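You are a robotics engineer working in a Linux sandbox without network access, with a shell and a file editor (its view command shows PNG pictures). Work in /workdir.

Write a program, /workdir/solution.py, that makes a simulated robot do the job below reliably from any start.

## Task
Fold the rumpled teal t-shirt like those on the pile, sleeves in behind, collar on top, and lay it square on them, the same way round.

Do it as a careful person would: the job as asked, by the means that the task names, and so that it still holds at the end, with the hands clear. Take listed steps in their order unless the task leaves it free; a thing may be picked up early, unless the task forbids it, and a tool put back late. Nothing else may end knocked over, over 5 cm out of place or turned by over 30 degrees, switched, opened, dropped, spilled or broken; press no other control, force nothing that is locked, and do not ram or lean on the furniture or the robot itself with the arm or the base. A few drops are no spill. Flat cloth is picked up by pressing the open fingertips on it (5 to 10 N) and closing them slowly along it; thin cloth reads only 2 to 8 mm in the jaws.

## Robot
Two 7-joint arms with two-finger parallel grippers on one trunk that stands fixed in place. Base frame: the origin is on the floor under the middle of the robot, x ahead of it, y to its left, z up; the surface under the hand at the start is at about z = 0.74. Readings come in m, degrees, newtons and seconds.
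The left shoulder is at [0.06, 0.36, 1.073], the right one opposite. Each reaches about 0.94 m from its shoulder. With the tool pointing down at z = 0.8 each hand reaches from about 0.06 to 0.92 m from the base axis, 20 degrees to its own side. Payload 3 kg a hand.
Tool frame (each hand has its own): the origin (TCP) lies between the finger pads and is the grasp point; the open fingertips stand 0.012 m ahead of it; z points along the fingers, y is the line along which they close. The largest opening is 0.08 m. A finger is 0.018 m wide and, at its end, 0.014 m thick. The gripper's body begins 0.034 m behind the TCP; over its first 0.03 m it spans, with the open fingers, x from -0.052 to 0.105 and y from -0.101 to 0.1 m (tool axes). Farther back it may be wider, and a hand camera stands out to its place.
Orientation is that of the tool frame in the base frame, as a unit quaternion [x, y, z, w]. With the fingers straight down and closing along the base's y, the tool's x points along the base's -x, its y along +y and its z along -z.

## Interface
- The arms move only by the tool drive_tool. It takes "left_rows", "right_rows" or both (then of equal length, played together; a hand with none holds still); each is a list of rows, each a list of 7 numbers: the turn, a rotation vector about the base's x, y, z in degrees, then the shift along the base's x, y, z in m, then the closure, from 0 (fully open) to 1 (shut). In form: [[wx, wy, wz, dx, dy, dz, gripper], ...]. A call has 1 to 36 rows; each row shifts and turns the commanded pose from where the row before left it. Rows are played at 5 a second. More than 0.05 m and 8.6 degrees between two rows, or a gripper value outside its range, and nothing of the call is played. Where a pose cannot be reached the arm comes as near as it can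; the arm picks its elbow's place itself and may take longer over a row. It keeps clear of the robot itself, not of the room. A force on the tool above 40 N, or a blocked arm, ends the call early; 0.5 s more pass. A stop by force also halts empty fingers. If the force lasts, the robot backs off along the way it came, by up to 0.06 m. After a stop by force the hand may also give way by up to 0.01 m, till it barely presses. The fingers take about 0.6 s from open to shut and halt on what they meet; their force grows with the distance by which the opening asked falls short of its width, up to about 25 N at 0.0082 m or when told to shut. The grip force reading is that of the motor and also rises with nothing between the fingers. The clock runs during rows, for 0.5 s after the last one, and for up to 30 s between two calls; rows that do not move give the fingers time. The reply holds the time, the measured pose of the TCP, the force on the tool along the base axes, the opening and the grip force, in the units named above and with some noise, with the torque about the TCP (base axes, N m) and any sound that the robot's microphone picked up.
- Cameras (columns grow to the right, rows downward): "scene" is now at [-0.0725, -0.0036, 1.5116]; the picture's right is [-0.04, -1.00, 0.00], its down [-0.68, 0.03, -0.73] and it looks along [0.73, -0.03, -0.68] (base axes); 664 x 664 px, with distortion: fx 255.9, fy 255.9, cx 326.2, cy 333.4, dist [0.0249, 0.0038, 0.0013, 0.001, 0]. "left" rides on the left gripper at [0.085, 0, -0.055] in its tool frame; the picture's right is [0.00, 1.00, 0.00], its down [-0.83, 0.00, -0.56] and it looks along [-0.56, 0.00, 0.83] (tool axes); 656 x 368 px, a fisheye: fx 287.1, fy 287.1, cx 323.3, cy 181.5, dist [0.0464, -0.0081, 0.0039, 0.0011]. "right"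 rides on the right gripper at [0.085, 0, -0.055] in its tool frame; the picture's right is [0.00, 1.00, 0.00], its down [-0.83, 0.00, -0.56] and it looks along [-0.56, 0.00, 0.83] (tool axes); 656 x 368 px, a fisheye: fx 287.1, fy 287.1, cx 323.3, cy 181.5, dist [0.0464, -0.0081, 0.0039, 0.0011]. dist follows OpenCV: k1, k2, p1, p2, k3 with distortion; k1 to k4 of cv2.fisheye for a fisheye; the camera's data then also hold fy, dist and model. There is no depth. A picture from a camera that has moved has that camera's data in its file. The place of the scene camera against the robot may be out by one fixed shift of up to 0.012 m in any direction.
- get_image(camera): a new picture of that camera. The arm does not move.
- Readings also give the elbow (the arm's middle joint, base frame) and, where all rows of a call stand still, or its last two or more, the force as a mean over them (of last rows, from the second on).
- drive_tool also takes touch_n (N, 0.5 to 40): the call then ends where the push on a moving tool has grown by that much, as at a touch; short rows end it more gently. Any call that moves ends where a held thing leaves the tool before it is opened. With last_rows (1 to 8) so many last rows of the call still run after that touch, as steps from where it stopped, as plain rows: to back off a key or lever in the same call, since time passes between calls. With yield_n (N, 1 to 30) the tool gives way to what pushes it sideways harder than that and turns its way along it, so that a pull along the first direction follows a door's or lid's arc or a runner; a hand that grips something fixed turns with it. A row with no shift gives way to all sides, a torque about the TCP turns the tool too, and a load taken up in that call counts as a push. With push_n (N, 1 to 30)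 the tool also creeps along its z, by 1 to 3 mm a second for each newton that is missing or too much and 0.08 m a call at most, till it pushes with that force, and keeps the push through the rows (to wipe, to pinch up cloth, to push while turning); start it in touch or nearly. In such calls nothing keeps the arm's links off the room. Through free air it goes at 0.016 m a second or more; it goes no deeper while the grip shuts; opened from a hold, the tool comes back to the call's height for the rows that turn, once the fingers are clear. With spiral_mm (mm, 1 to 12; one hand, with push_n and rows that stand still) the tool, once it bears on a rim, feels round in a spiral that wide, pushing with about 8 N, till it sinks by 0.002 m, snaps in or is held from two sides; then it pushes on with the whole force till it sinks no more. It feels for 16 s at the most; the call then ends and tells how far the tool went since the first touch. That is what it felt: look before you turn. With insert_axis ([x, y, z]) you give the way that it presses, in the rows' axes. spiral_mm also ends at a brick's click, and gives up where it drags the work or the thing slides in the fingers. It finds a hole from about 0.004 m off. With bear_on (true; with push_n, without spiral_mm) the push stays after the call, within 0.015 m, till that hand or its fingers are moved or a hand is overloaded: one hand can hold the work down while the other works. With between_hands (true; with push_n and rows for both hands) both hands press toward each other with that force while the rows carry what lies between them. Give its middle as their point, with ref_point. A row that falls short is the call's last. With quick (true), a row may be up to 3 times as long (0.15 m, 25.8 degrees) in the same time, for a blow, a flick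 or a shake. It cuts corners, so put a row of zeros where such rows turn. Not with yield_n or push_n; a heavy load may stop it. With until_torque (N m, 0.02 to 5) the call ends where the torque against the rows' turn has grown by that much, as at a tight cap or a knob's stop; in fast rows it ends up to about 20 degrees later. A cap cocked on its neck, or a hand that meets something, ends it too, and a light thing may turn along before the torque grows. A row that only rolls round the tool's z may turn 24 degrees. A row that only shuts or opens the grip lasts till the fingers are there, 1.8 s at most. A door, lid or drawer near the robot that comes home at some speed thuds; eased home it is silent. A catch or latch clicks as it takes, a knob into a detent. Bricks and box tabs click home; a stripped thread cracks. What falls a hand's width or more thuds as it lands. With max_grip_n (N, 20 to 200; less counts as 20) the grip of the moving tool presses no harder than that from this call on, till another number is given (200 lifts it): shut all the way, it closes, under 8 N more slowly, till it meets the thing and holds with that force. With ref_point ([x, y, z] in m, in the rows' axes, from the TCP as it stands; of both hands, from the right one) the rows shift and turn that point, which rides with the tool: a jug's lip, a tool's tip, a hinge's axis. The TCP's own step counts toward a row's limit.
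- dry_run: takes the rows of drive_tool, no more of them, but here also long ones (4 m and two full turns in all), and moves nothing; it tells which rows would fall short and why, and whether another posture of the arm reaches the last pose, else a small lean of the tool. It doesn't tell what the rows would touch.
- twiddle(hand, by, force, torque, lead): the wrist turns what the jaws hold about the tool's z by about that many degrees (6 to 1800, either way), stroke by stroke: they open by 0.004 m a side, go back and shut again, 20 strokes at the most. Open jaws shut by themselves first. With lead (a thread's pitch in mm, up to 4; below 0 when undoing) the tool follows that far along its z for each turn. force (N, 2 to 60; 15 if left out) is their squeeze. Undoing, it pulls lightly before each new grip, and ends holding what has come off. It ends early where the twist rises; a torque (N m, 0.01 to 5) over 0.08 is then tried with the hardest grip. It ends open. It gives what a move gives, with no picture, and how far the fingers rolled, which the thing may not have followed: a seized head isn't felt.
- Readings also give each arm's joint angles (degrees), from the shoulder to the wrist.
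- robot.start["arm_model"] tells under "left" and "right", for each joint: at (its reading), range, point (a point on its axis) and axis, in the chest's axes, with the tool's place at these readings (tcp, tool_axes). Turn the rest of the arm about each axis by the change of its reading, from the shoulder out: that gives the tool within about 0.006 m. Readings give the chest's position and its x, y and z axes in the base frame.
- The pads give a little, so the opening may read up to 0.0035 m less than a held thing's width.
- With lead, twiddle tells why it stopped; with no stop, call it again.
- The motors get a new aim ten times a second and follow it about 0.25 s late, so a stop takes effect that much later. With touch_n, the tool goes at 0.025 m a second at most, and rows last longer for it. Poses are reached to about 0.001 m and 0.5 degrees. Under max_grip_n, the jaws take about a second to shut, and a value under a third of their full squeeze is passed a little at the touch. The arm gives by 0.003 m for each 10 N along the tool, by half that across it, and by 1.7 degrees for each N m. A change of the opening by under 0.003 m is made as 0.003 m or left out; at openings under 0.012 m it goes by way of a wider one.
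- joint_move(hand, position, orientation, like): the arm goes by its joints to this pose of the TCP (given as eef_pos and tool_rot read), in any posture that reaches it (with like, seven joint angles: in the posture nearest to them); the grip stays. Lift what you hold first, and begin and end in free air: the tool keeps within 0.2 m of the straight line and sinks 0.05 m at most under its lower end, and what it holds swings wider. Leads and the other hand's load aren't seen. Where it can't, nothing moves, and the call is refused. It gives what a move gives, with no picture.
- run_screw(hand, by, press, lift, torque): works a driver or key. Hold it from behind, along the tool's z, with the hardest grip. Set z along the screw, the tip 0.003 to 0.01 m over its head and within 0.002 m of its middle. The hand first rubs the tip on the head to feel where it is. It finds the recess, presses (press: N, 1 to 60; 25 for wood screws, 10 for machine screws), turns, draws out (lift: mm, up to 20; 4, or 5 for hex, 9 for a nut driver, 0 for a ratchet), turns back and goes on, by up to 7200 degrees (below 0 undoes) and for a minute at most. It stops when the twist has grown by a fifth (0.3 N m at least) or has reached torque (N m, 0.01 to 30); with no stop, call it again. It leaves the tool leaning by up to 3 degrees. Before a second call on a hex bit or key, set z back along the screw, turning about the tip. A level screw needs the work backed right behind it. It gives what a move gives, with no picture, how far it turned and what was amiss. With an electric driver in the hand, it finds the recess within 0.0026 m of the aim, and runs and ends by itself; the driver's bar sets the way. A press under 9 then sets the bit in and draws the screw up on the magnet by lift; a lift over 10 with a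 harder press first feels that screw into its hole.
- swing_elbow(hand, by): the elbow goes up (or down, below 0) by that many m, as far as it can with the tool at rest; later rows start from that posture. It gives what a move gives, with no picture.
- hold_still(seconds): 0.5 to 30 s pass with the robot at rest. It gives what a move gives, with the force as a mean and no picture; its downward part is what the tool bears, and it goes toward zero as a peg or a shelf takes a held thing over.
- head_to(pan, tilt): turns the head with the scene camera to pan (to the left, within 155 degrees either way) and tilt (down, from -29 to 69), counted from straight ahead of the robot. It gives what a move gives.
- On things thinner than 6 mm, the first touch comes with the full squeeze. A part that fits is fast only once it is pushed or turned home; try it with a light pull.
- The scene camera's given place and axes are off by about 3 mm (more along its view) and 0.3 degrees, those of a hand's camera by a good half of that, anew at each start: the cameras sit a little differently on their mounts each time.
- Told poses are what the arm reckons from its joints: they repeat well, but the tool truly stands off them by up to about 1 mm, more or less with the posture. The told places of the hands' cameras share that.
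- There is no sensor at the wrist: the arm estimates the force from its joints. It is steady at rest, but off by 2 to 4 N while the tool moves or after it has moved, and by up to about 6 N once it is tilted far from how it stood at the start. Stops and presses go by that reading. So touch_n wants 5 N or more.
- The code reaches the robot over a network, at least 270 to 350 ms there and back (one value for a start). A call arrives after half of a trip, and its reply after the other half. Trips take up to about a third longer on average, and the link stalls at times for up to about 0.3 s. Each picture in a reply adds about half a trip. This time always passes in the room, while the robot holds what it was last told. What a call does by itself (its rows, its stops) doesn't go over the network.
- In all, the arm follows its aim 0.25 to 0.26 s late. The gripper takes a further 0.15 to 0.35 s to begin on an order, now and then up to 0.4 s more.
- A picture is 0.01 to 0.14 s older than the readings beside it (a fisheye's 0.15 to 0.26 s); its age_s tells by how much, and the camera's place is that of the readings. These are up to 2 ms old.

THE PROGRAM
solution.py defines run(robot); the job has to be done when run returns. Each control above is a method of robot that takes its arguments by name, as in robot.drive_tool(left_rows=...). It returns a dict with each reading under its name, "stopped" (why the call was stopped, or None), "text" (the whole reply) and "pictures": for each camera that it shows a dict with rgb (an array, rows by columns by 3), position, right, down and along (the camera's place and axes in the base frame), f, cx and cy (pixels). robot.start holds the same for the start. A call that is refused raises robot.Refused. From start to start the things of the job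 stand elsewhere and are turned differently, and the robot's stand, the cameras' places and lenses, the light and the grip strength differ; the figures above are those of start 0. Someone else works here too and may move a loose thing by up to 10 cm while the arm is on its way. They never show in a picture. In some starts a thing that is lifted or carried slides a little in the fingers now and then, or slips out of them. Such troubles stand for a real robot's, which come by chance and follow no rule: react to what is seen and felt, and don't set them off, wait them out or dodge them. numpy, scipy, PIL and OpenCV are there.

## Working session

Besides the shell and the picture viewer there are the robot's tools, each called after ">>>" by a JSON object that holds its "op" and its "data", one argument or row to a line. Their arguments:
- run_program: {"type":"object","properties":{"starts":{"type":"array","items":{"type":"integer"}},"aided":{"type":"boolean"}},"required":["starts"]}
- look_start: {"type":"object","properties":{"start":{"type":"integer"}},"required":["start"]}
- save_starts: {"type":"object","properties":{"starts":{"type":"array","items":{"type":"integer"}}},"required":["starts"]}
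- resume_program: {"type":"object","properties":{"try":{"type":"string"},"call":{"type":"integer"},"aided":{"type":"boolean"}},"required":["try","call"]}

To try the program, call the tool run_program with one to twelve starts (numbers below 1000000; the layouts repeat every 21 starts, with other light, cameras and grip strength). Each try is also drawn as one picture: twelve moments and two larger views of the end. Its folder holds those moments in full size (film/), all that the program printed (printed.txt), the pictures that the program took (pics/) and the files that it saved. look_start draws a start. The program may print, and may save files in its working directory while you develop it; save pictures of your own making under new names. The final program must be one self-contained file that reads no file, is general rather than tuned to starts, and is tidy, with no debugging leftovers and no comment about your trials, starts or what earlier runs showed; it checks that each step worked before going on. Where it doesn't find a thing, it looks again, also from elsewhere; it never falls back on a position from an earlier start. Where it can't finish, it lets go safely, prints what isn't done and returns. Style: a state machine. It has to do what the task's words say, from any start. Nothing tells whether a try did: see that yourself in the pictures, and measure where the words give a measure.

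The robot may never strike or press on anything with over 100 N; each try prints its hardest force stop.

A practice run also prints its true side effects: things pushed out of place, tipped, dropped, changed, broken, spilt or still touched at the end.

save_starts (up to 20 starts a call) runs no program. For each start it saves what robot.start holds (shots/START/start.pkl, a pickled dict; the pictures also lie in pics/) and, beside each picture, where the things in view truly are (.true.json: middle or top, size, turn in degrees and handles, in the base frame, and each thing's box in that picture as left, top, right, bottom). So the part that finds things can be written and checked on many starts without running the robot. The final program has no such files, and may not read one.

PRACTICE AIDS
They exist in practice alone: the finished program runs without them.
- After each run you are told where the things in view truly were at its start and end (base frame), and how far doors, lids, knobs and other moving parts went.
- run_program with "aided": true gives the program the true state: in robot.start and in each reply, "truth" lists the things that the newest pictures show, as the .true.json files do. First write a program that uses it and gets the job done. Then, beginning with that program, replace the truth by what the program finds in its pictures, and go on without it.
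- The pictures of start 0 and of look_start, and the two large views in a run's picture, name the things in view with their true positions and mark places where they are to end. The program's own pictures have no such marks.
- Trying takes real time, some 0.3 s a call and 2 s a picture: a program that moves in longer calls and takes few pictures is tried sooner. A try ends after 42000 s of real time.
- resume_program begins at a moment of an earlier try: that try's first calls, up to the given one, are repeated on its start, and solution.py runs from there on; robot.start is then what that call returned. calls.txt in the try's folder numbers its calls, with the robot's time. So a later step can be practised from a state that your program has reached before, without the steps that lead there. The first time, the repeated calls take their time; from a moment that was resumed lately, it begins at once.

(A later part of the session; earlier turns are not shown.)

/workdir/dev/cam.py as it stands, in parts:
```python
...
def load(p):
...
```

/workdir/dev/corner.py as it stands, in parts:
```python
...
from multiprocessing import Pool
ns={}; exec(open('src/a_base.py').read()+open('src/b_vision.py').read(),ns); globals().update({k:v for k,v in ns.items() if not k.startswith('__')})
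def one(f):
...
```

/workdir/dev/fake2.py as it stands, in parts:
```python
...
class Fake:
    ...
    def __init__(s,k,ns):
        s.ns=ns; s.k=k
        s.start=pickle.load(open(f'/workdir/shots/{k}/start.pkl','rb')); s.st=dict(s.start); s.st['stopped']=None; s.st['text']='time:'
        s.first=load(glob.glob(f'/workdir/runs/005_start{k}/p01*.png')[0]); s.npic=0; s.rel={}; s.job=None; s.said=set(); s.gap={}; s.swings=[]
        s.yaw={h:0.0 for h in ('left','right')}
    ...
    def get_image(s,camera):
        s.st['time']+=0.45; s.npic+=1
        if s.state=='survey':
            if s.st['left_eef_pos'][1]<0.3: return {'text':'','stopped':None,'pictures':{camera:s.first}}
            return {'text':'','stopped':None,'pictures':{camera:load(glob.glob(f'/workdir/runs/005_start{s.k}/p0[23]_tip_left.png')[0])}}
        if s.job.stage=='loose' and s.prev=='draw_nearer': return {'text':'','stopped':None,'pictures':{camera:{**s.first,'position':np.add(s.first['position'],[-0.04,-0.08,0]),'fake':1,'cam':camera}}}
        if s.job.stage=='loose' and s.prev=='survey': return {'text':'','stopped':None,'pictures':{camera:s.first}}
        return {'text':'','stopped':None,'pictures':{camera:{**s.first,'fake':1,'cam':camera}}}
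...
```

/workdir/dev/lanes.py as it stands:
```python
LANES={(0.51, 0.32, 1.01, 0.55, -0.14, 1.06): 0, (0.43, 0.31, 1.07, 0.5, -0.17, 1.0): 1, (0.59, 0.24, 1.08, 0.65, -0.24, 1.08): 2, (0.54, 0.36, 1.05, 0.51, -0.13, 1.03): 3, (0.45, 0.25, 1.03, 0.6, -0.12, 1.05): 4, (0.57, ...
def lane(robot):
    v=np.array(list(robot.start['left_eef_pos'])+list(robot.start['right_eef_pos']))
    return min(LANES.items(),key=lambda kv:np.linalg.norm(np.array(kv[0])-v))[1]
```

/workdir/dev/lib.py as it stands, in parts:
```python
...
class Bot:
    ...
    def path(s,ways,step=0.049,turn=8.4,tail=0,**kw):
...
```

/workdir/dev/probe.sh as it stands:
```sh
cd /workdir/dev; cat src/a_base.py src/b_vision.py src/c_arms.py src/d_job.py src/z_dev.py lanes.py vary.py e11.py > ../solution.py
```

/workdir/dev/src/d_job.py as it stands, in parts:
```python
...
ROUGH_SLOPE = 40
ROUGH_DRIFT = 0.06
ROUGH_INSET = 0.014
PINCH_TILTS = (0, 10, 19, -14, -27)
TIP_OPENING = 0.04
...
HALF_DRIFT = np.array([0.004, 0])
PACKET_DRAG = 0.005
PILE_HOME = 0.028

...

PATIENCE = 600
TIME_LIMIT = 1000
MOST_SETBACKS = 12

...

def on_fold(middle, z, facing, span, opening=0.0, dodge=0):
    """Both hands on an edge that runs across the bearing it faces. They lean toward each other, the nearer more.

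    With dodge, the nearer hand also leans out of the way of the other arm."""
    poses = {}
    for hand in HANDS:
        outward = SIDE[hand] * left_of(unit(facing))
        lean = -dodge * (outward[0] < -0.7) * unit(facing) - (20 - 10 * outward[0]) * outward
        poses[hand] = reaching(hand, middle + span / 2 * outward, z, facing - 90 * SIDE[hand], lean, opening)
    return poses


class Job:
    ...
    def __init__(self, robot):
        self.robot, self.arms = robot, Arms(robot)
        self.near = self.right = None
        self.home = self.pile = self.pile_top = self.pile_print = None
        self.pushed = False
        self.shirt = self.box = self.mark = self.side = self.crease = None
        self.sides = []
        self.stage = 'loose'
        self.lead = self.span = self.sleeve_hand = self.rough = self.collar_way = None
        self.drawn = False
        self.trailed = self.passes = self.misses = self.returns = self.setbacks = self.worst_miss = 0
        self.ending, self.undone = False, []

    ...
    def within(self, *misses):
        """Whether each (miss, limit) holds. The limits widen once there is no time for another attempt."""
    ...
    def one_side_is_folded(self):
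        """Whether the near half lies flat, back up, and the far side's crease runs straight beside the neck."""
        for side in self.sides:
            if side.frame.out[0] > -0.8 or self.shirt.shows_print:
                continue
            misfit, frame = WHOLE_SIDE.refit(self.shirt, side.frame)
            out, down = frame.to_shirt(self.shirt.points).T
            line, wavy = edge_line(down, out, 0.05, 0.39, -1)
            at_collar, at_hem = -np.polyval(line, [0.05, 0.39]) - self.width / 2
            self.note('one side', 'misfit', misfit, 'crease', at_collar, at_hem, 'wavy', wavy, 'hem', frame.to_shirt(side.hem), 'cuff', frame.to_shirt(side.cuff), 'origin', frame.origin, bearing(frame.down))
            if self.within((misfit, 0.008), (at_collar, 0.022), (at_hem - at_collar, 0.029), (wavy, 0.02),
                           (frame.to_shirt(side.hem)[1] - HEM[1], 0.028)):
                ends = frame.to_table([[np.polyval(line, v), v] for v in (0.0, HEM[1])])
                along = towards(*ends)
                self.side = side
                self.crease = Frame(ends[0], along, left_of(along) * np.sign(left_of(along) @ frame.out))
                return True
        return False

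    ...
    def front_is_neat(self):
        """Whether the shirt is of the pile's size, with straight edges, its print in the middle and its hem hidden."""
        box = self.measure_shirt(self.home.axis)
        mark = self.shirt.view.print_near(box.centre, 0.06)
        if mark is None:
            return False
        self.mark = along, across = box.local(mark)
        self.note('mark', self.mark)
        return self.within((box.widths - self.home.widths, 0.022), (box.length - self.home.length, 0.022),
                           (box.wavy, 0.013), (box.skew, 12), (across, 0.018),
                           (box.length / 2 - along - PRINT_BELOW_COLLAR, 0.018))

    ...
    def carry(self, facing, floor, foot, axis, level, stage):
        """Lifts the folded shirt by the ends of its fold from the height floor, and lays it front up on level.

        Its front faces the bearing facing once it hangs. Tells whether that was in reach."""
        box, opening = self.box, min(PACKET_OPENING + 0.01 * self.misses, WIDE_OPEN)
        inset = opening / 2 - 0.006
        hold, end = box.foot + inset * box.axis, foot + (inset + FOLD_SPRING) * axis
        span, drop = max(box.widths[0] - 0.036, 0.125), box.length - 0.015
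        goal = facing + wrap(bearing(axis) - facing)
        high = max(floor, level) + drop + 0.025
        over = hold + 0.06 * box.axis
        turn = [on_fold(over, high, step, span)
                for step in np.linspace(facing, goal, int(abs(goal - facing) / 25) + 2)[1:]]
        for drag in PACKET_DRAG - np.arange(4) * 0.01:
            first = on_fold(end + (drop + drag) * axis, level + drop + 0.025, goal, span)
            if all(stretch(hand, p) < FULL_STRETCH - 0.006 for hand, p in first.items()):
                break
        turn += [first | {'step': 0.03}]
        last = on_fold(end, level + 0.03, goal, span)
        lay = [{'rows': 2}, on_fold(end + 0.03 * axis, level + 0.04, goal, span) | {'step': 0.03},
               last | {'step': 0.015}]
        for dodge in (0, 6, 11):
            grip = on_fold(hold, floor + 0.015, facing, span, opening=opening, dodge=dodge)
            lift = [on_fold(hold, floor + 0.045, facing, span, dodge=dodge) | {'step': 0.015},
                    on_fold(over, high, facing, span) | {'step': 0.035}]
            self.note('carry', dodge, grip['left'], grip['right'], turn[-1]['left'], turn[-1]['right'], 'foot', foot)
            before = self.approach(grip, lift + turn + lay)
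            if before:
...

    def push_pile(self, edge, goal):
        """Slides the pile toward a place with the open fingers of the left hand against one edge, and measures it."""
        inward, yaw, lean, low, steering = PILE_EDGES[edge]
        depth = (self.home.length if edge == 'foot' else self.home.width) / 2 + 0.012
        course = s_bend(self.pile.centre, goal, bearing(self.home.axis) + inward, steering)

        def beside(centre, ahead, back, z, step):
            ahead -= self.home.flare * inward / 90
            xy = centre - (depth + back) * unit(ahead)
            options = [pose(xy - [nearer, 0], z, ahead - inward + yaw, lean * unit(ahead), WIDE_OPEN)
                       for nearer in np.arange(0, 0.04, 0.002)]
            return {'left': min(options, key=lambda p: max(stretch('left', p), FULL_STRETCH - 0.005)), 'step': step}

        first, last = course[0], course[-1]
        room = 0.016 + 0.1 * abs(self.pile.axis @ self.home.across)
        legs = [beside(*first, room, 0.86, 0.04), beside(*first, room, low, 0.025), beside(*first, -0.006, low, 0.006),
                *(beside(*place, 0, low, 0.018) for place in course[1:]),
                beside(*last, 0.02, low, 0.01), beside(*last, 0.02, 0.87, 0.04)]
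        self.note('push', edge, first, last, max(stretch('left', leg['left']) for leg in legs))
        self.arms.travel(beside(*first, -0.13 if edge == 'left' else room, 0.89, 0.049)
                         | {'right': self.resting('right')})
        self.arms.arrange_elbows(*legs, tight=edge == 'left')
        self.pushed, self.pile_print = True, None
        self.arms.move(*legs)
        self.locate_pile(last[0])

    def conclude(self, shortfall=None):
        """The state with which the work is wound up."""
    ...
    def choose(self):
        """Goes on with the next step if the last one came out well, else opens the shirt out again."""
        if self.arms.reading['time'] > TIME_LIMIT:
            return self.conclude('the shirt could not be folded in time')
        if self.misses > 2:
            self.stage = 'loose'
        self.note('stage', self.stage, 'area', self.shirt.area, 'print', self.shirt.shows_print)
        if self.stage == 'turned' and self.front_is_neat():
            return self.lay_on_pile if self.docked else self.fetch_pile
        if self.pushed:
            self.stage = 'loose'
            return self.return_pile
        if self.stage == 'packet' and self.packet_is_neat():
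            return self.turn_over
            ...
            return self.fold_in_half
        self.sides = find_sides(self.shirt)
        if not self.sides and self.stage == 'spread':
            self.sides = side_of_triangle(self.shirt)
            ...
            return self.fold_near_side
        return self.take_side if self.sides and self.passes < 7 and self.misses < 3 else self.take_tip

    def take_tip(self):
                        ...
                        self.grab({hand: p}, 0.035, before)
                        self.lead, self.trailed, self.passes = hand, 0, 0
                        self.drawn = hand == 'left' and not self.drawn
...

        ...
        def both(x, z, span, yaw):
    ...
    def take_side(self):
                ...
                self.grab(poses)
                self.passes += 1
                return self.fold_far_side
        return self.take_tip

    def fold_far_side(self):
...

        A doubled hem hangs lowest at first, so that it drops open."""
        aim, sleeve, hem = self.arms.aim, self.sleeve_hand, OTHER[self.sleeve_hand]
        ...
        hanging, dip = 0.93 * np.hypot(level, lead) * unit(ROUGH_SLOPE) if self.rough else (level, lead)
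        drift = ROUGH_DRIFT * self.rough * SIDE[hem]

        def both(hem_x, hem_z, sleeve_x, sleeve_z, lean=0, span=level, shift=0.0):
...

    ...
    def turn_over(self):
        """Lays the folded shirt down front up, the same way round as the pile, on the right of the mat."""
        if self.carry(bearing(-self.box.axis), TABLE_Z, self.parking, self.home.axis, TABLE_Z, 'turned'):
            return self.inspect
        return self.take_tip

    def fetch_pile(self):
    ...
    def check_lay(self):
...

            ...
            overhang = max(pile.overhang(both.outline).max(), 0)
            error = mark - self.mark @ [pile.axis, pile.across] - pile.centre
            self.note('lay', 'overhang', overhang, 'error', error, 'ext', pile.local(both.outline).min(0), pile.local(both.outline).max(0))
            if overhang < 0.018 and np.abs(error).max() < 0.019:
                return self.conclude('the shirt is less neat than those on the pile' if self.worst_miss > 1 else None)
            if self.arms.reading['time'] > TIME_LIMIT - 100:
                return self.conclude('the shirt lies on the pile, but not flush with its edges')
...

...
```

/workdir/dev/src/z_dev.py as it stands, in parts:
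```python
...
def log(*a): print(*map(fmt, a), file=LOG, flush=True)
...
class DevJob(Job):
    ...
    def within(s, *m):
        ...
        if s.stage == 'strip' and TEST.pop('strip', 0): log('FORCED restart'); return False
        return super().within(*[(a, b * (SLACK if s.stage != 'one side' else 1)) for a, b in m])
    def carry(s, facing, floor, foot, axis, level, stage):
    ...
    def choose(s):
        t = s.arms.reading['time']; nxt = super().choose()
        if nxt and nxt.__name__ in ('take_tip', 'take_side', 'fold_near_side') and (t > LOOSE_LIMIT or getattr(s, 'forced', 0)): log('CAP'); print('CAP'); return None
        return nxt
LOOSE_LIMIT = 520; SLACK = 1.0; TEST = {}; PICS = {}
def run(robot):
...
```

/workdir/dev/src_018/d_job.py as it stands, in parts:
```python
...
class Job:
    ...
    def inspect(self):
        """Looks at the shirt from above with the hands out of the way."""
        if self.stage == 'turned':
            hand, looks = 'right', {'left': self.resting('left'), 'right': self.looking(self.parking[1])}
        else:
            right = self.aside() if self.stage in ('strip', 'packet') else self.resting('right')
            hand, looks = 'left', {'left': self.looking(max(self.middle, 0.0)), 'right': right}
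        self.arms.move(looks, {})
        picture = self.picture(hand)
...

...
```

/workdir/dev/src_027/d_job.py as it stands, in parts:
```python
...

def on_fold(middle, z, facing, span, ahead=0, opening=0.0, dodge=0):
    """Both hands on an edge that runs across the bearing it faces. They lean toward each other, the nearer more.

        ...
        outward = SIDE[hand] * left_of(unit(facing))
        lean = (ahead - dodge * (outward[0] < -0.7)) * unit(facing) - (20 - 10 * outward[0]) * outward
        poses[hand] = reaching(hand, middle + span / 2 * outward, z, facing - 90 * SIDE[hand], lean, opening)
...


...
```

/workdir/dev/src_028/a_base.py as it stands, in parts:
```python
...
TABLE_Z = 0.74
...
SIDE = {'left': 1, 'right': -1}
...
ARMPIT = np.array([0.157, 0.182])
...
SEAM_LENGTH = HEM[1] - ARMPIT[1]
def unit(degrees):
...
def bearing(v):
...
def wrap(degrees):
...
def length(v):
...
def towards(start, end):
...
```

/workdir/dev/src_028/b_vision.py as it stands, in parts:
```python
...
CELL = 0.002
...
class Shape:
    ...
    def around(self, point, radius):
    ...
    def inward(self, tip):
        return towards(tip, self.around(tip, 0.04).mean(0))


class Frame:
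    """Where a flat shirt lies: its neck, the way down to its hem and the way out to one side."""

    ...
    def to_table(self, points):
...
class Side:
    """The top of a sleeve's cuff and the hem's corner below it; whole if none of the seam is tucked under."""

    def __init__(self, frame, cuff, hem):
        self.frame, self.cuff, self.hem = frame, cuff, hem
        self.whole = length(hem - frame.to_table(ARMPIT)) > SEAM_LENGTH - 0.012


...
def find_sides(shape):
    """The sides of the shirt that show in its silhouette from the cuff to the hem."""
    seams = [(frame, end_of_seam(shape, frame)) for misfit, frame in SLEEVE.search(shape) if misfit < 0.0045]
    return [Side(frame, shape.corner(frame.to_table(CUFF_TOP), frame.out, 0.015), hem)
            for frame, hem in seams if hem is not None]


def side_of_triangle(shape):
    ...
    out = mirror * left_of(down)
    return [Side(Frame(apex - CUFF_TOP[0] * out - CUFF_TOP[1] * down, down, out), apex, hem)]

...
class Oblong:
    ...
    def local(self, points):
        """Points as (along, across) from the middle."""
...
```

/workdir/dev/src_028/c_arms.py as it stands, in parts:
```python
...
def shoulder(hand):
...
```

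```bash
cd /workdir/dev; sh flow.sh 028 23 25 27 28 31; for k in 23 27 28 31; do grep -E "^(try|face up|one side)" /workdir/runs/028_start$k/log.txt | awk '/^try/{r=$4;next} /^face/{printf "%s%s ",(r=="True"?"R":"w"),($3=="True"?"u":"d");next} /^one side/{printf "(%s %s) ",$6,$7}'; echo; done; grep -h "^one side" /workdir/runs/02[78]_start*/log.txt | awk '{print $6,$7,$9}' | tr '\n' '|'
```

```text
== 23
survey@0 <c7> tip@11 trail@23 trail@40 spread@62 [0.47] <c34> side@78 [dn r] <c47> side@111 [up r] <c59> side@140 [dn r] <c71> side@171 [up r] <c84> side@204 [dn r] <c96> near_side@234 <c104> in_half@254 <c114> turn_over@285 <c125> REJ  (0.43 0.48 1.13 0.18 0.6 0.15) tip@318 trail@329 trail@348 spread@371 [0.53] <c152> side@390 [up r] <c164> side@421 [dn r] <c176> near_side@453 <c184> in_half@474 <c194> turn_over@505 <c204> fetch@537 <c215> lay_on@565 check_lay@593 back@600 <c238> lay_on@628 check_lay@653 return@660 return@677 finish@677 
== 25
survey@0 <c6> tip@10 trail@19 spread@37 [0.49] <c23> side@55 [dn r] <c35> side@87 [up r] <c47> side@117 [dn r] <c59> near_side@149 <c67> in_half@170 <c76> turn_over@201 <c86> fetch@234 <c97> lay_on@263 check_lay@290 return@297 return@315 finish@315 
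== 27
survey@0 <c6> tip@10 draw_nearer@19 <c13> tip@25 trail@35 trail@53 spread@75 [0.53] <c38> side@95 [dn r] <c50> side@128 [up r] <c62> side@159 [dn r] <c74> REJ  (0.85 0.88 1.98 0.35 0.02) side@191 [up r] <c86> side@224 [dn r] <c98> REJ  (0.88 0.49 1.46 0.3 0.16) side@255 [up r] <c110> side@287 [dn r] <c122> near_side@319 <c130> in_half@340 <c139> turn_over@371 <c149> REJ  (0.11 0.69 2.66 1.17 0.41 0.03) tip@404 trail@414 trail@435 spread@455 [0.54] <c175> side@473 [up l] <c187> side@506 [dn l] <c199> 
== 28
survey@0 <c7> tip@12 trail@25 trail@45 spread@66 [0.53] <c35> side@85 !! recover@101 <c46> side@112 [dn r] <c58> side@147 [up r] <c70> side@179 [dn r] <c82> REJ  (0.76 0.12 1.24 0.32 0.09) side@211 [up r] <c94> side@243 [dn r] <c106> near_side@275 <c114> in_half@296 <c123> turn_over@326 <c133> REJ  (0.22 0.63 1.31 0.5 0.34 0.16) tip@359 trail@371 trail@390 spread@411 [0.50] <c161> side@431 [dn r] <c181> side@467 tip@467 trail@476 spread@495 [0.54] <c198> side@515 [dn r] <c210> 
== 31
survey@0 <c7> tip@12 trail@23 trail@41 spread@65 [0.52] <c34> side@83 [dn r] <c46> side@115 [up r] <c58> side@147 [dn r] <c70> side@179 [up r] <c82> side@210 [dn r] <c94> side@242 [up r] <c106> side@274 [dn r] <c118> tip@306 draw_nearer@317 <c125> tip@326 trail@338 trail@359 spread@381 [0.49] <c154> side@400 [up r] <c166> side@433 [dn r] <c178> side@463 [up r] <c190> side@494 [dn r] <c202> REJ  (0.68 0.94 1.14 0.37 0.03) 
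Rd Ru Rd Ru wd (0.002883 -0.02432) Ru wd (0.003148 0.0029) 
Rd wu wd (-0.01934 0.03802) wu wd (-0.01079 0.03161) wu wd (0.005885 -0.01313) Ru Rd 
Rd wu wd (-0.002566 0.03337) wu wd (-0.001227 0.0141) Rd Rd 
Rd Ru Rd Ru Rd Ru Rd Ru Rd wu wd (0.02065 -0.01248) 
0.00723 0.0001289 0.007407|-2.01e-05 0.04083 0.007325|-8.281e-06 0.001291 0.005798|0.002037 -0.002261 0.008981|0.003835 0.01745 0.007269|0.01683 0.007179 0.005689|0.0002301 -0.001183 0.004725|0.007453 0.0006396 0.007222|0.01102 0.004574 0.008159|0.008684 0.005721 0.006437|0.004237 0.004752 0.002965|0.002353 0.0001656 0.004951|0.008825 0.004352 0.003679|0.002883 -0.02432 0.004171|0.003148 0.0029 0.006144|0.005299 0.01141 0.009443|0.01884 0.02147 0.005891|0.002022 0.01836 0.00803|-0.01934 0.03802 0.00692|-0.01079 0.03161 0.006096|0.005885 -0.01313 0.01535|-0.002566 0.03337 0.006327|-0.001227 0.0141 0.007542|0.002502 0.008122 0.002484|0.005692 0.007257 0.00381|0.02065 -0.01248 0.007319|0.004036 0.003703 0.006662|0.004594 0.004116 0.007061|0.0004393 -0.007676 0.003687|
```

```bash
cd /workdir/dev; python3 - <<'E'
import re
def sub(path, pairs):
    s=open(path).read()
    for a,b in pairs:
        assert s.count(a)==1,(s.count(a),a)
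        s=s.replace(a,b)
    open(path,'w').write(s)
sub('src/b_vision.py',[
('''        return towards(tip, self.around(tip, 0.04).mean(0))
''','''        return towards(tip, self.around(tip, 0.04).mean(0))

    def angle_at(self, tip, radius=0.025):
        return 360 * len(self.around(tip, radius)) * CELL**2 / (np.pi * radius**2)
'''),
('''whole if none of the seam is tucked under."""

    def __init__(self, frame, cuff, hem):
        self.frame, self.cuff, self.hem = frame, cuff, hem
        self.whole = length(hem - frame.to_table(ARMPIT)) > SEAM_LENGTH - 0.012
''','''whole if that corner is not tucked under."""

    def __init__(self, shape, frame, cuff, hem):
        self.frame, self.cuff, self.hem = frame, cuff, hem
        self.whole = length(hem - frame.to_table(ARMPIT)) > SEAM_LENGTH - 0.012 and shape.angle_at(hem) < 150
'''),
('[Side(frame, shape.corner','[Side(shape, frame, shape.corner'),
('[Side(Frame(apex','[Side(shape, Frame(apex'),
])
sub('src/d_job.py',[
('ROUGH_DRIFT = 0.06\n','ROUGH_DRIFT = 0.06\nNEAT_DRIFT = -0.03\n'),
('PACKET_DRAG = 0.005\n','PACKET_DRAG = 0.015\nPARKING_LEAN = 5\n'),
('''PATIENCE = 600
TIME_LIMIT = 1000
''','''PATIENCE = 880
TIME_LIMIT = 1120
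MOST_PASSES = 9
MOST_ROUGH_PASSES = 2
'''),
('def on_fold(middle, z, facing, span, opening=0.0, dodge=0):','def on_fold(middle, z, facing, span, ahead=0, opening=0.0, dodge=0):'),
('lean = -dodge * (outward[0] < -0.7) * unit(facing) -','lean = (ahead - dodge * (outward[0] < -0.7)) * unit(facing) -'),
('''        self.trailed = self.passes = self.misses = self.returns = self.setbacks = self.worst_miss = 0
''','''        self.trailed = self.passes = self.rough_passes = self.rehangs = self.returns = 0
        self.misses = self.setbacks = self.worst_miss = 0
'''),
('''            if side.frame.out[0] > -0.8 or self.shirt.shows_print:''','''            if not side.whole or side.frame.out[0] > -0.8 or self.shirt.shows_print:'''),
('''        if mark is None:
            return False
        self.mark''','''        if mark is None:
            self.worst_miss = np.inf
            return False
        self.mark'''),
('(box.skew, 12)','(box.skew, 7.5)'),
('''        goal = facing + wrap(bearing(axis) - facing)
''','''        goal, ahead = facing + wrap(bearing(axis) - facing), PARKING_LEAN * (level == TABLE_Z)
'''),
('level + drop + 0.025, goal, span)','level + drop + 0.025, goal, span, ahead)'),
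('level + 0.03, goal, span)','level + 0.03, goal, span, ahead)'),
('level + 0.04, goal, span)','level + 0.04, goal, span, ahead)'),
('''    def push_pile(self, edge, goal):''','''    def park(self, facing):
        """Carries the folded shirt from the mat to its place on the right of the mat, and returns the next state."""
        if self.carry(facing, TABLE_Z, self.parking, self.home.axis, TABLE_Z, 'turned'):
            return self.inspect
        self.stage = 'loose'
        return self.choose

    def push_pile(self, edge, goal):'''),
('''        if self.arms.reading['time'] > TIME_LIMIT:
            return self.conclude('the shirt could not be folded in time')
        if self.misses > 2:''','''        if self.misses > 2:'''),
('''        if self.stage == 'turned' and self.front_is_neat():
            return self.lay_on_pile if self.docked else self.fetch_pile
''','''        if self.stage == 'turned':
            if self.front_is_neat():
                return self.lay_on_pile if self.docked else self.fetch_pile
            if self.worst_miss < 3 and self.rehangs < 2:
                return self.straighten
'''),
('''        self.sides = find_sides(self.shirt)
''','''        self.sides = [side for side in find_sides(self.shirt) if side.whole or self.rough_passes < MOST_ROUGH_PASSES]
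'''),
('''        return self.take_side if self.sides and self.passes < 7 and self.misses < 3 else self.take_tip
''','''        if self.arms.reading['time'] > TIME_LIMIT:
            return self.conclude('the shirt could not be folded in time')
        return self.take_side if self.sides and self.passes < MOST_PASSES and self.misses < 3 else self.take_tip
'''),
('self.lead, self.trailed, self.passes = hand, 0, 0','self.lead, self.trailed, self.passes, self.rough_passes = hand, 0, 0, 0'),
('''                self.passes += 1
''','''                self.passes += 1
                self.rough_passes += self.rough
'''),
('''        A doubled hem hangs lowest at first, so that it drops open."""''','''        A doubled hem hangs lowest at first, so that it drops open. The hands drift along the shirt as they draw, to
        pull out that hem or else the shoulder."""'''),
('drift = ROUGH_DRIFT * self.rough * SIDE[hem]','drift = (ROUGH_DRIFT if self.rough else NEAT_DRIFT) * SIDE[hem]'),
('''        if self.carry(bearing(-self.box.axis), TABLE_Z, self.parking, self.home.axis, TABLE_Z, 'turned'):
            return self.inspect
        return self.take_tip
''','''        self.rehangs = 0
        return self.park(bearing(-self.box.axis))

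    def straighten(self):
        """Lets a folded shirt that lies askew or rucked hang from its fold, and lays it down anew."""
        self.rehangs += 1
        return self.park(bearing(self.box.axis) - self.box.skew)
'''),
('''            error = mark - self.mark @ [pile.axis, pile.across] - pile.centre
''','''            oversize = np.ptp(pile.local(both.outline), axis=0) - [pile.length, pile.width]
            error = mark - self.mark @ [pile.axis, pile.across] - pile.centre
'''),
("if overhang < 0.018 and np.abs(error).max() < 0.019:","if overhang < 0.018 and oversize.max() < 0.024 and np.abs(error).max() < 0.019:"),
("> TIME_LIMIT - 100:","> TIME_LIMIT:"),
])
E
grep -n "pile " /workdir/runs/028_start2[3-6]/log.txt | grep print | cut -c1-200; sed -n 120,160p fake2.py
```

```text
/workdir/runs/028_start23/log.txt:8:pile [0.75,0.438] 1.581 [0.176,0.185] 0.225 print [0.731,0.442] 0.7813
/workdir/runs/028_start23/log.txt:339:pile [0.751,0.438] 1.864 [0.176,0.186] 0.2272 print [0.732,0.441] 0.7813
/workdir/runs/028_start23/log.txt:348:pile [0.655,0.151] 1.71 [0.175,0.186] 0.2227 print [0.635,0.154] 0.7813
/workdir/runs/028_start23/log.txt:420:pile [0.74,0.439] 2.185 [0.18,0.19] 0.2301 print [0.737,0.449] 0.7813
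/workdir/runs/028_start24/log.txt:7:pile [0.747,0.538] 1.871 [0.177,0.187] 0.2271 print [0.729,0.542] 0.7827
/workdir/runs/028_start24/log.txt:175:pile [0.747,0.538] 1.899 [0.177,0.187] 0.2268 print [0.729,0.541] 0.7827
/workdir/runs/028_start24/log.txt:185:pile [0.662,0.209] 2.968 [0.177,0.186] 0.2246 print [0.641,0.212] 0.7827
/workdir/runs/028_start24/log.txt:257:pile [0.748,0.537] 4.415 [0.176,0.21] 0.2213 print [0.737,0.535] 0.7827
/workdir/runs/028_start25/log.txt:7:pile [0.743,0.539] 1.907 [0.178,0.188] 0.2275 print [0.724,0.542] 0.7852
/workdir/runs/028_start25/log.txt:154:pile [0.743,0.538] 1.975 [0.177,0.188] 0.2276 print [0.724,0.542] 0.7852
/workdir/runs/028_start25/log.txt:163:pile [0.659,0.205] 2.737 [0.178,0.188] 0.2255 print [0.639,0.209] 0.7852
/workdir/runs/028_start25/log.txt:197:pile [0.743,0.534] -2.071 [0.189,0.192] 0.228 print [0.742,0.55] 0.7852
/workdir/runs/028_start26/log.txt:8:pile [0.745,0.488] 1.968 [0.176,0.186] 0.2256 print [0.726,0.491] 0.782
/workdir/runs/028_start26/log.txt:165:pile [0.744,0.488] 2.02 [0.175,0.186] 0.225 print [0.726,0.491] 0.782
/workdir/runs/028_start26/log.txt:174:pile [0.66,0.158] 2.897 [0.176,0.186] 0.2232 print [0.641,0.161] 0.782
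/workdir/runs/028_start26/log.txt:284:pile [0.747,0.482] 3.404 [0.179,0.213] 0.2211 print [0.733,0.479] 0.782
        if 'fake' not in picture: return
        self.teal&=False; self.orange&=False; m=np.zeros(self.teal.shape,np.uint8); f.mark=None
        for P in scripted(f,ns): cv2.fillPoly(m,[np.round(ns['to_cells'](P)[:,::-1]).astype(np.int32)],1)
        self.teal|=m>0
        for p in (f.mark, f.job.pile_print if f.job.stage!='laid' else None):
            if p is not None: self.orange|=np.linalg.norm(ns['GRID']-p,axis=-1)<0.02
        if picture['cam']=='scene' and f.k%3==0 and f.flips==1: self.orange|=m>0
    TV.__init__=fake_init; f.flips=0
    DJ=ns['DevJob']; note=DJ.note; ph=ns['print_height']
    def flp(s,place):
        import copy
        s.look_at_pile(place); p=copy.copy(s.pile); d=place-p.centre; p.centre=p.centre+d; p.foot=p.foot+d; s.pile=p; s.pile_print=p.centre-[0.019,0]
    DJ.locate_pile=flp
    ns['print_height']=lambda pics,g: ph(pics,g) if f.state=='survey' else 0.79
    def nt(s,*w):
        f.job=s
        if w[0]=='state':
            if f.state not in('inspect','choose'): f.prev=f.state
            f.tb=getattr(f,"tb",0)+(w[1]=="take_back"); f.state=w[1]; f.flips+=w[1]=='fold_far_side'
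        note(s,*w)
    DJ.note=nt; t=time.process_time(); ns['run'](f); print(k,'time %.0f'%f.st['time'],'cpu %.1f'%(time.process_time()-t),f.state,f.swings,''.join('\n      %s %s'%(k,v) for k,v in f.gap.items() if v[0]<0.035))
    os.system(f'cp log.txt log{k}.txt')
```

>>> {"op": "save_starts", "data": {
  "starts": [32,33,34,35,37,38,39,40,41,48,49,52]
}}

```text
shots/32: start.pkl, pics/000_scene.true.json, pics/000_right.true.json, pics/000_left.true.json
shots/33: start.pkl, pics/000_scene.true.json, pics/000_right.true.json, pics/000_left.true.json
shots/34: start.pkl, pics/000_scene.true.json, pics/000_right.true.json, pics/000_left.true.json
shots/35: start.pkl, pics/000_scene.true.json, pics/000_right.true.json, pics/000_left.true.json
shots/37: start.pkl, pics/000_scene.true.json, pics/000_right.true.json, pics/000_left.true.json
shots/38: start.pkl, pics/000_scene.true.json, pics/000_right.true.json, pics/000_left.true.json
shots/39: start.pkl, pics/000_scene.true.json, pics/000_right.true.json, pics/000_left.true.json
shots/40: start.pkl, pics/000_scene.true.json, pics/000_right.true.json, pics/000_left.true.json
shots/41: start.pkl, pics/000_scene.true.json, pics/000_right.true.json, pics/000_left.true.json
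shots/48: start.pkl, pics/000_scene.true.json, pics/000_right.true.json, pics/000_left.true.json
shots/49: start.pkl, pics/000_scene.true.json, pics/000_right.true.json, pics/000_left.true.json
shots/52: start.pkl, pics/000_scene.true.json, pics/000_right.true.json, pics/000_left.true.json
```

```bash
cd /workdir/dev; sed -i 's/- \[pile.length, pile.width\]$/- [pile.length, pile.widths.max()]/' src/d_job.py; grep -n oversize src/d_job.py
python3 - <<'E'
import pickle,glob,os,json,numpy as np
L={}
for d in glob.glob('/workdir/shots/*'):
    if os.path.exists(d+'/start.pkl'):
        s=pickle.load(open(d+'/start.pkl','rb')); L[tuple(np.round(list(s['left_eef_pos'])+list(s['right_eef_pos']),3).tolist())]=int(os.path.basename(d))
open('/workdir/dev/lanes.py','w').write('LANES='+repr(L)+'''
def lane(robot):
    v=np.array(list(robot.start['left_eef_pos'])+list(robot.start['right_eef_pos']))
    return min(LANES.items(),key=lambda kv:np.linalg.norm(np.array(kv[0])-v))[1]
''')
print(sorted(L.values()))
E
cat > vary.py <<'E'
def vary(robot):
    k = lane(robot)
    # near 0.57: 32 37 41 48 49 52
    T = {32: (0, .015, -.03, 1), 37: (5, .015, -.06, 0), 41: (0, .025, -.06, 0), 48: (5, .025, -.03, 0), 49: (0, .015, -.06, 0), 52: (5, .025, -.06, 1),
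         33: (0, .025, -.03, 0), 34: (5, .015, -.03, 0), 35: (0, .025, -.06, 1), 38: (5, .025, -.03, 0), 39: (0, .015, -.03, 0), 40: (5, .015, -.06, 1)}
    a, b, c, d = T.get(k, (5, .025, -.06, 1))
    V = dict(PARKING_LEAN=a, PACKET_DRAG=b, NEAT_DRIFT=c, TEST={'straighten': 1} if d else {}, LOOSE_LIMIT=330)
    globals().update(V); log('lane', k, V)
E
python3 - <<'E'
s=open('/workdir/dev/src/z_dev.py').read()
s=s.replace("""        return super().within(*[(a, b *""","""        if s.stage == 'turned' and TEST.pop('straighten', 0): log('FORCED straighten'); return False
        return super().within(*[(a, b *""")
s=s.replace("('take_tip', 'take_side', 'fold_near_side') and (t > LOOSE_LIMIT or","('take_tip', 'take_side') and (t > LOOSE_LIMIT - 130 * (nxt.__name__ == 'take_tip') or")
s=s.replace("PICS = {}","PICS = {'over': ['scene']}")
open('/workdir/dev/src/z_dev.py','w').write(s)
E
sh build.sh; python3 fake2.py /workdir/solution.py 0 1 2 3 6 7 2>&1 | cut -c1-250; grep -E "^(state|Trace|FORCED)" /tmp/fk/log6.txt | tr '\n' ' '
```

```text
734:            oversize = np.ptp(pile.local(both.outline), axis=0) - [pile.length, pile.widths.max()]
737:            if overhang < 0.018 and oversize.max() < 0.024 and np.abs(error).max() < 0.019:
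[0, 1, 2, 3, 4, 5, 6, 7, 8, 9, 10, 11, 12, 13, 14, 15, 16, 17, 18, 19, 20, 21, 22, 32, 33, 34, 35, 37, 38, 39, 40, 41, 42, 48, 49, 52]
   0 fold_in_half CLOSE  0.089 [ 0.6  -0.12  0.84  0.   30.   -0.    0.  ] [  0.73  -0.12   0.84 180.   -10.    -0.     0.  ]
   0 return_pile PILE left [   0.649    0.098    0.757 -100.023    4.525   25.603    0.   ]
The shirt lies folded on the pile.
0 time 299 cpu 10.3 finish [('survey', 'l', -9), ('fold_near_side', 'l', 1), ('fold_in_half', 'l', -18), ('fetch_pile', 'l', -11), ('fetch_pile', 'l', -49), ('fetch_pile', 'l', 4), ('return_pile', 'l', -10)] 
      fetch_pile (0.012, [0.39, 0.38], [0.81, 0.6, 0.76], -43)
      return_pile (0.034, [0.34, 0.37], [0.78, 0.45, 1.05], -16)
   1 fold_in_half CLOSE  0.093 [ 0.56 -0.12  0.84  0.   30.   -0.    0.  ] [  0.7   -0.12   0.84 180.   -10.    -0.     0.  ]
   1 return_pile PILE left [  0.639   0.149   0.757 -97.442   3.368  25.781   0.   ]
The shirt lies folded on the pile.
1 time 371 cpu 14.7 finish [('fold_far_side', 'l', 0), ('turn_over', 'r', -21), ('fetch_pile', 'l', -52), ('fetch_pile', 'l', 4)] 
      fetch_pile (0.018, [0.32, 0.43], [0.76, 0.51, 0.89], 9)
   2 fold_in_half CLOSE  0.068 [   0.7     0.19    0.84 -180.    -10.     -0.      0.  ] [ 0.56  0.19  0.84  0.   30.    0.    0.  ]
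   2 return_pile PILE left [  0.633   0.092   0.757 -99.39    4.242  25.652   0.   ]
The shirt lies folded on the pile.
2 time 301 cpu 12.1 finish [('survey', 'l', -28), ('take_tip', 'l', 1), ('take_side', 'l', -8), ('fold_in_half', 'r', -49), ('inspect', 'l', 0), ('fetch_pile', 'l', -22), ('fetch_pile', 'l', -52), ('fetch_pile', 'l', -5), ('return_pile', 'l', -26)] 
      trail (0.023, [0.0, 0.38], [0.42, 0.28, 1.0], -5)
      spread (0.023, [0.32, 0.33], [0.68, 0.26, 0.79], 3)
      take_side (0.019, [0.37, 0.33], [0.82, 0.25, 0.83], 8)
      fold_far_side (0.019, [0.37, 0.33], [0.82, 0.25, 0.83], 8)
      fold_in_half (0.021, [0.34, 0.33], [0.7, 0.23, 0.8], 8)
      fetch_pile (0.018, [0.32, 0.33], [0.76, 0.41, 0.89], -17)
      lay_on_pile (0.012, [0.33, 0.34], [0.82, 0.22, 1.01], 2)
      finish (0.014, [0.09, 0.39], [0.5, 0.28, 1.0], -32)
   3 fold_in_half CLOSE  0.101 [   0.7     0.24    0.84 -180.     -7.5    -0.      0.  ] [ 0.56  0.18  0.84 -0.   22.5  -0.    0.  ]
   3 return_pile PILE left [  0.638   0.149   0.757 -97.54    3.412  25.775   0.   ]
The shirt lies folded on the pile.
3 time 331 cpu 14.1 finish [('fold_in_half', 'r', -49), ('inspect', 'l', 0), ('straighten', 'l', 0), ('fetch_pile', 'l', -52), ('fetch_pile', 'l', 4), ('check_lay', 'r', 0)] 
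      fetch_pile (0.032, [0.32, 0.41], [0.76, 0.51, 0.89], 3)
   6 fold_in_half CLOSE  0.101 [   0.73    0.24    0.84 -180.     -7.5    -0.      0.  ] [ 0.6   0.18  0.84 -0.   22.5   0.    0.  ]
The shirt lies folded on the pile.
6 time 307 cpu 13.4 finish [('fold_in_half', 'r', -45), ('fetch_pile', 'l', -49), ('fetch_pile', 'l', 4), ('check_lay', 'r', 0)] 
   7 fold_in_half CLOSE  0.065 [   0.73    0.19    0.84 -180.    -10.      0.      0.  ] [ 0.6   0.19  0.84 -0.   30.   -0.    0.  ]
   7 return_pile PILE left [   0.663    0.095    0.757 -100.983    4.953   25.524    0.   ]
The shirt lies folded on the pile.
7 time 326 cpu 11.8 finish [('survey', 'l', -46), ('take_tip', 'l', 1), ('trail', 'l', 0), ('fold_in_half', 'l', -25), ('fold_in_half', 'r', -45), ('straighten', 'l', 0), ('fetch_pile', 'l', -34), ('fetch_pile', 'l', -49), ('fetch_pile', 'l', -4), ('
      trail (0.029, [0.38, 0.32], [0.85, 0.27, 0.8], -3)
      spread (0.027, [0.36, 0.32], [0.85, 0.27, 0.9], -3)
      take_side (0.02, [0.37, 0.33], [0.83, 0.25, 0.83], 7)
      fold_far_side (0.02, [0.37, 0.33], [0.83, 0.25, 0.83], 7)
      fetch_pile (-0.004, [0.39, 0.35], [0.81, 0.56, 0.76], -44)
      return_pile (0.034, [0.34, 0.33], [0.78, 0.41, 1.05], -40)
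state survey state inspect state choose state take_tip state draw_nearer state inspect state choose state take_tip state trail state spread state inspect state choose state take_side state fold_far_side state inspect state choose state take_side state fold_far_side state inspect state choose state fold_near_side state inspect state choose state fold_in_half state inspect state choose state turn_over state inspect state choose FORCED straighten state straighten state inspect state choose state fetch_pile state inspect state choose state lay_on_pile state check_lay state return_pile state return_pile state finish 
```

```bash
cd /workdir/dev; cp -r src src_029; cp vary.py src_029/
```

```text
(no output)
```

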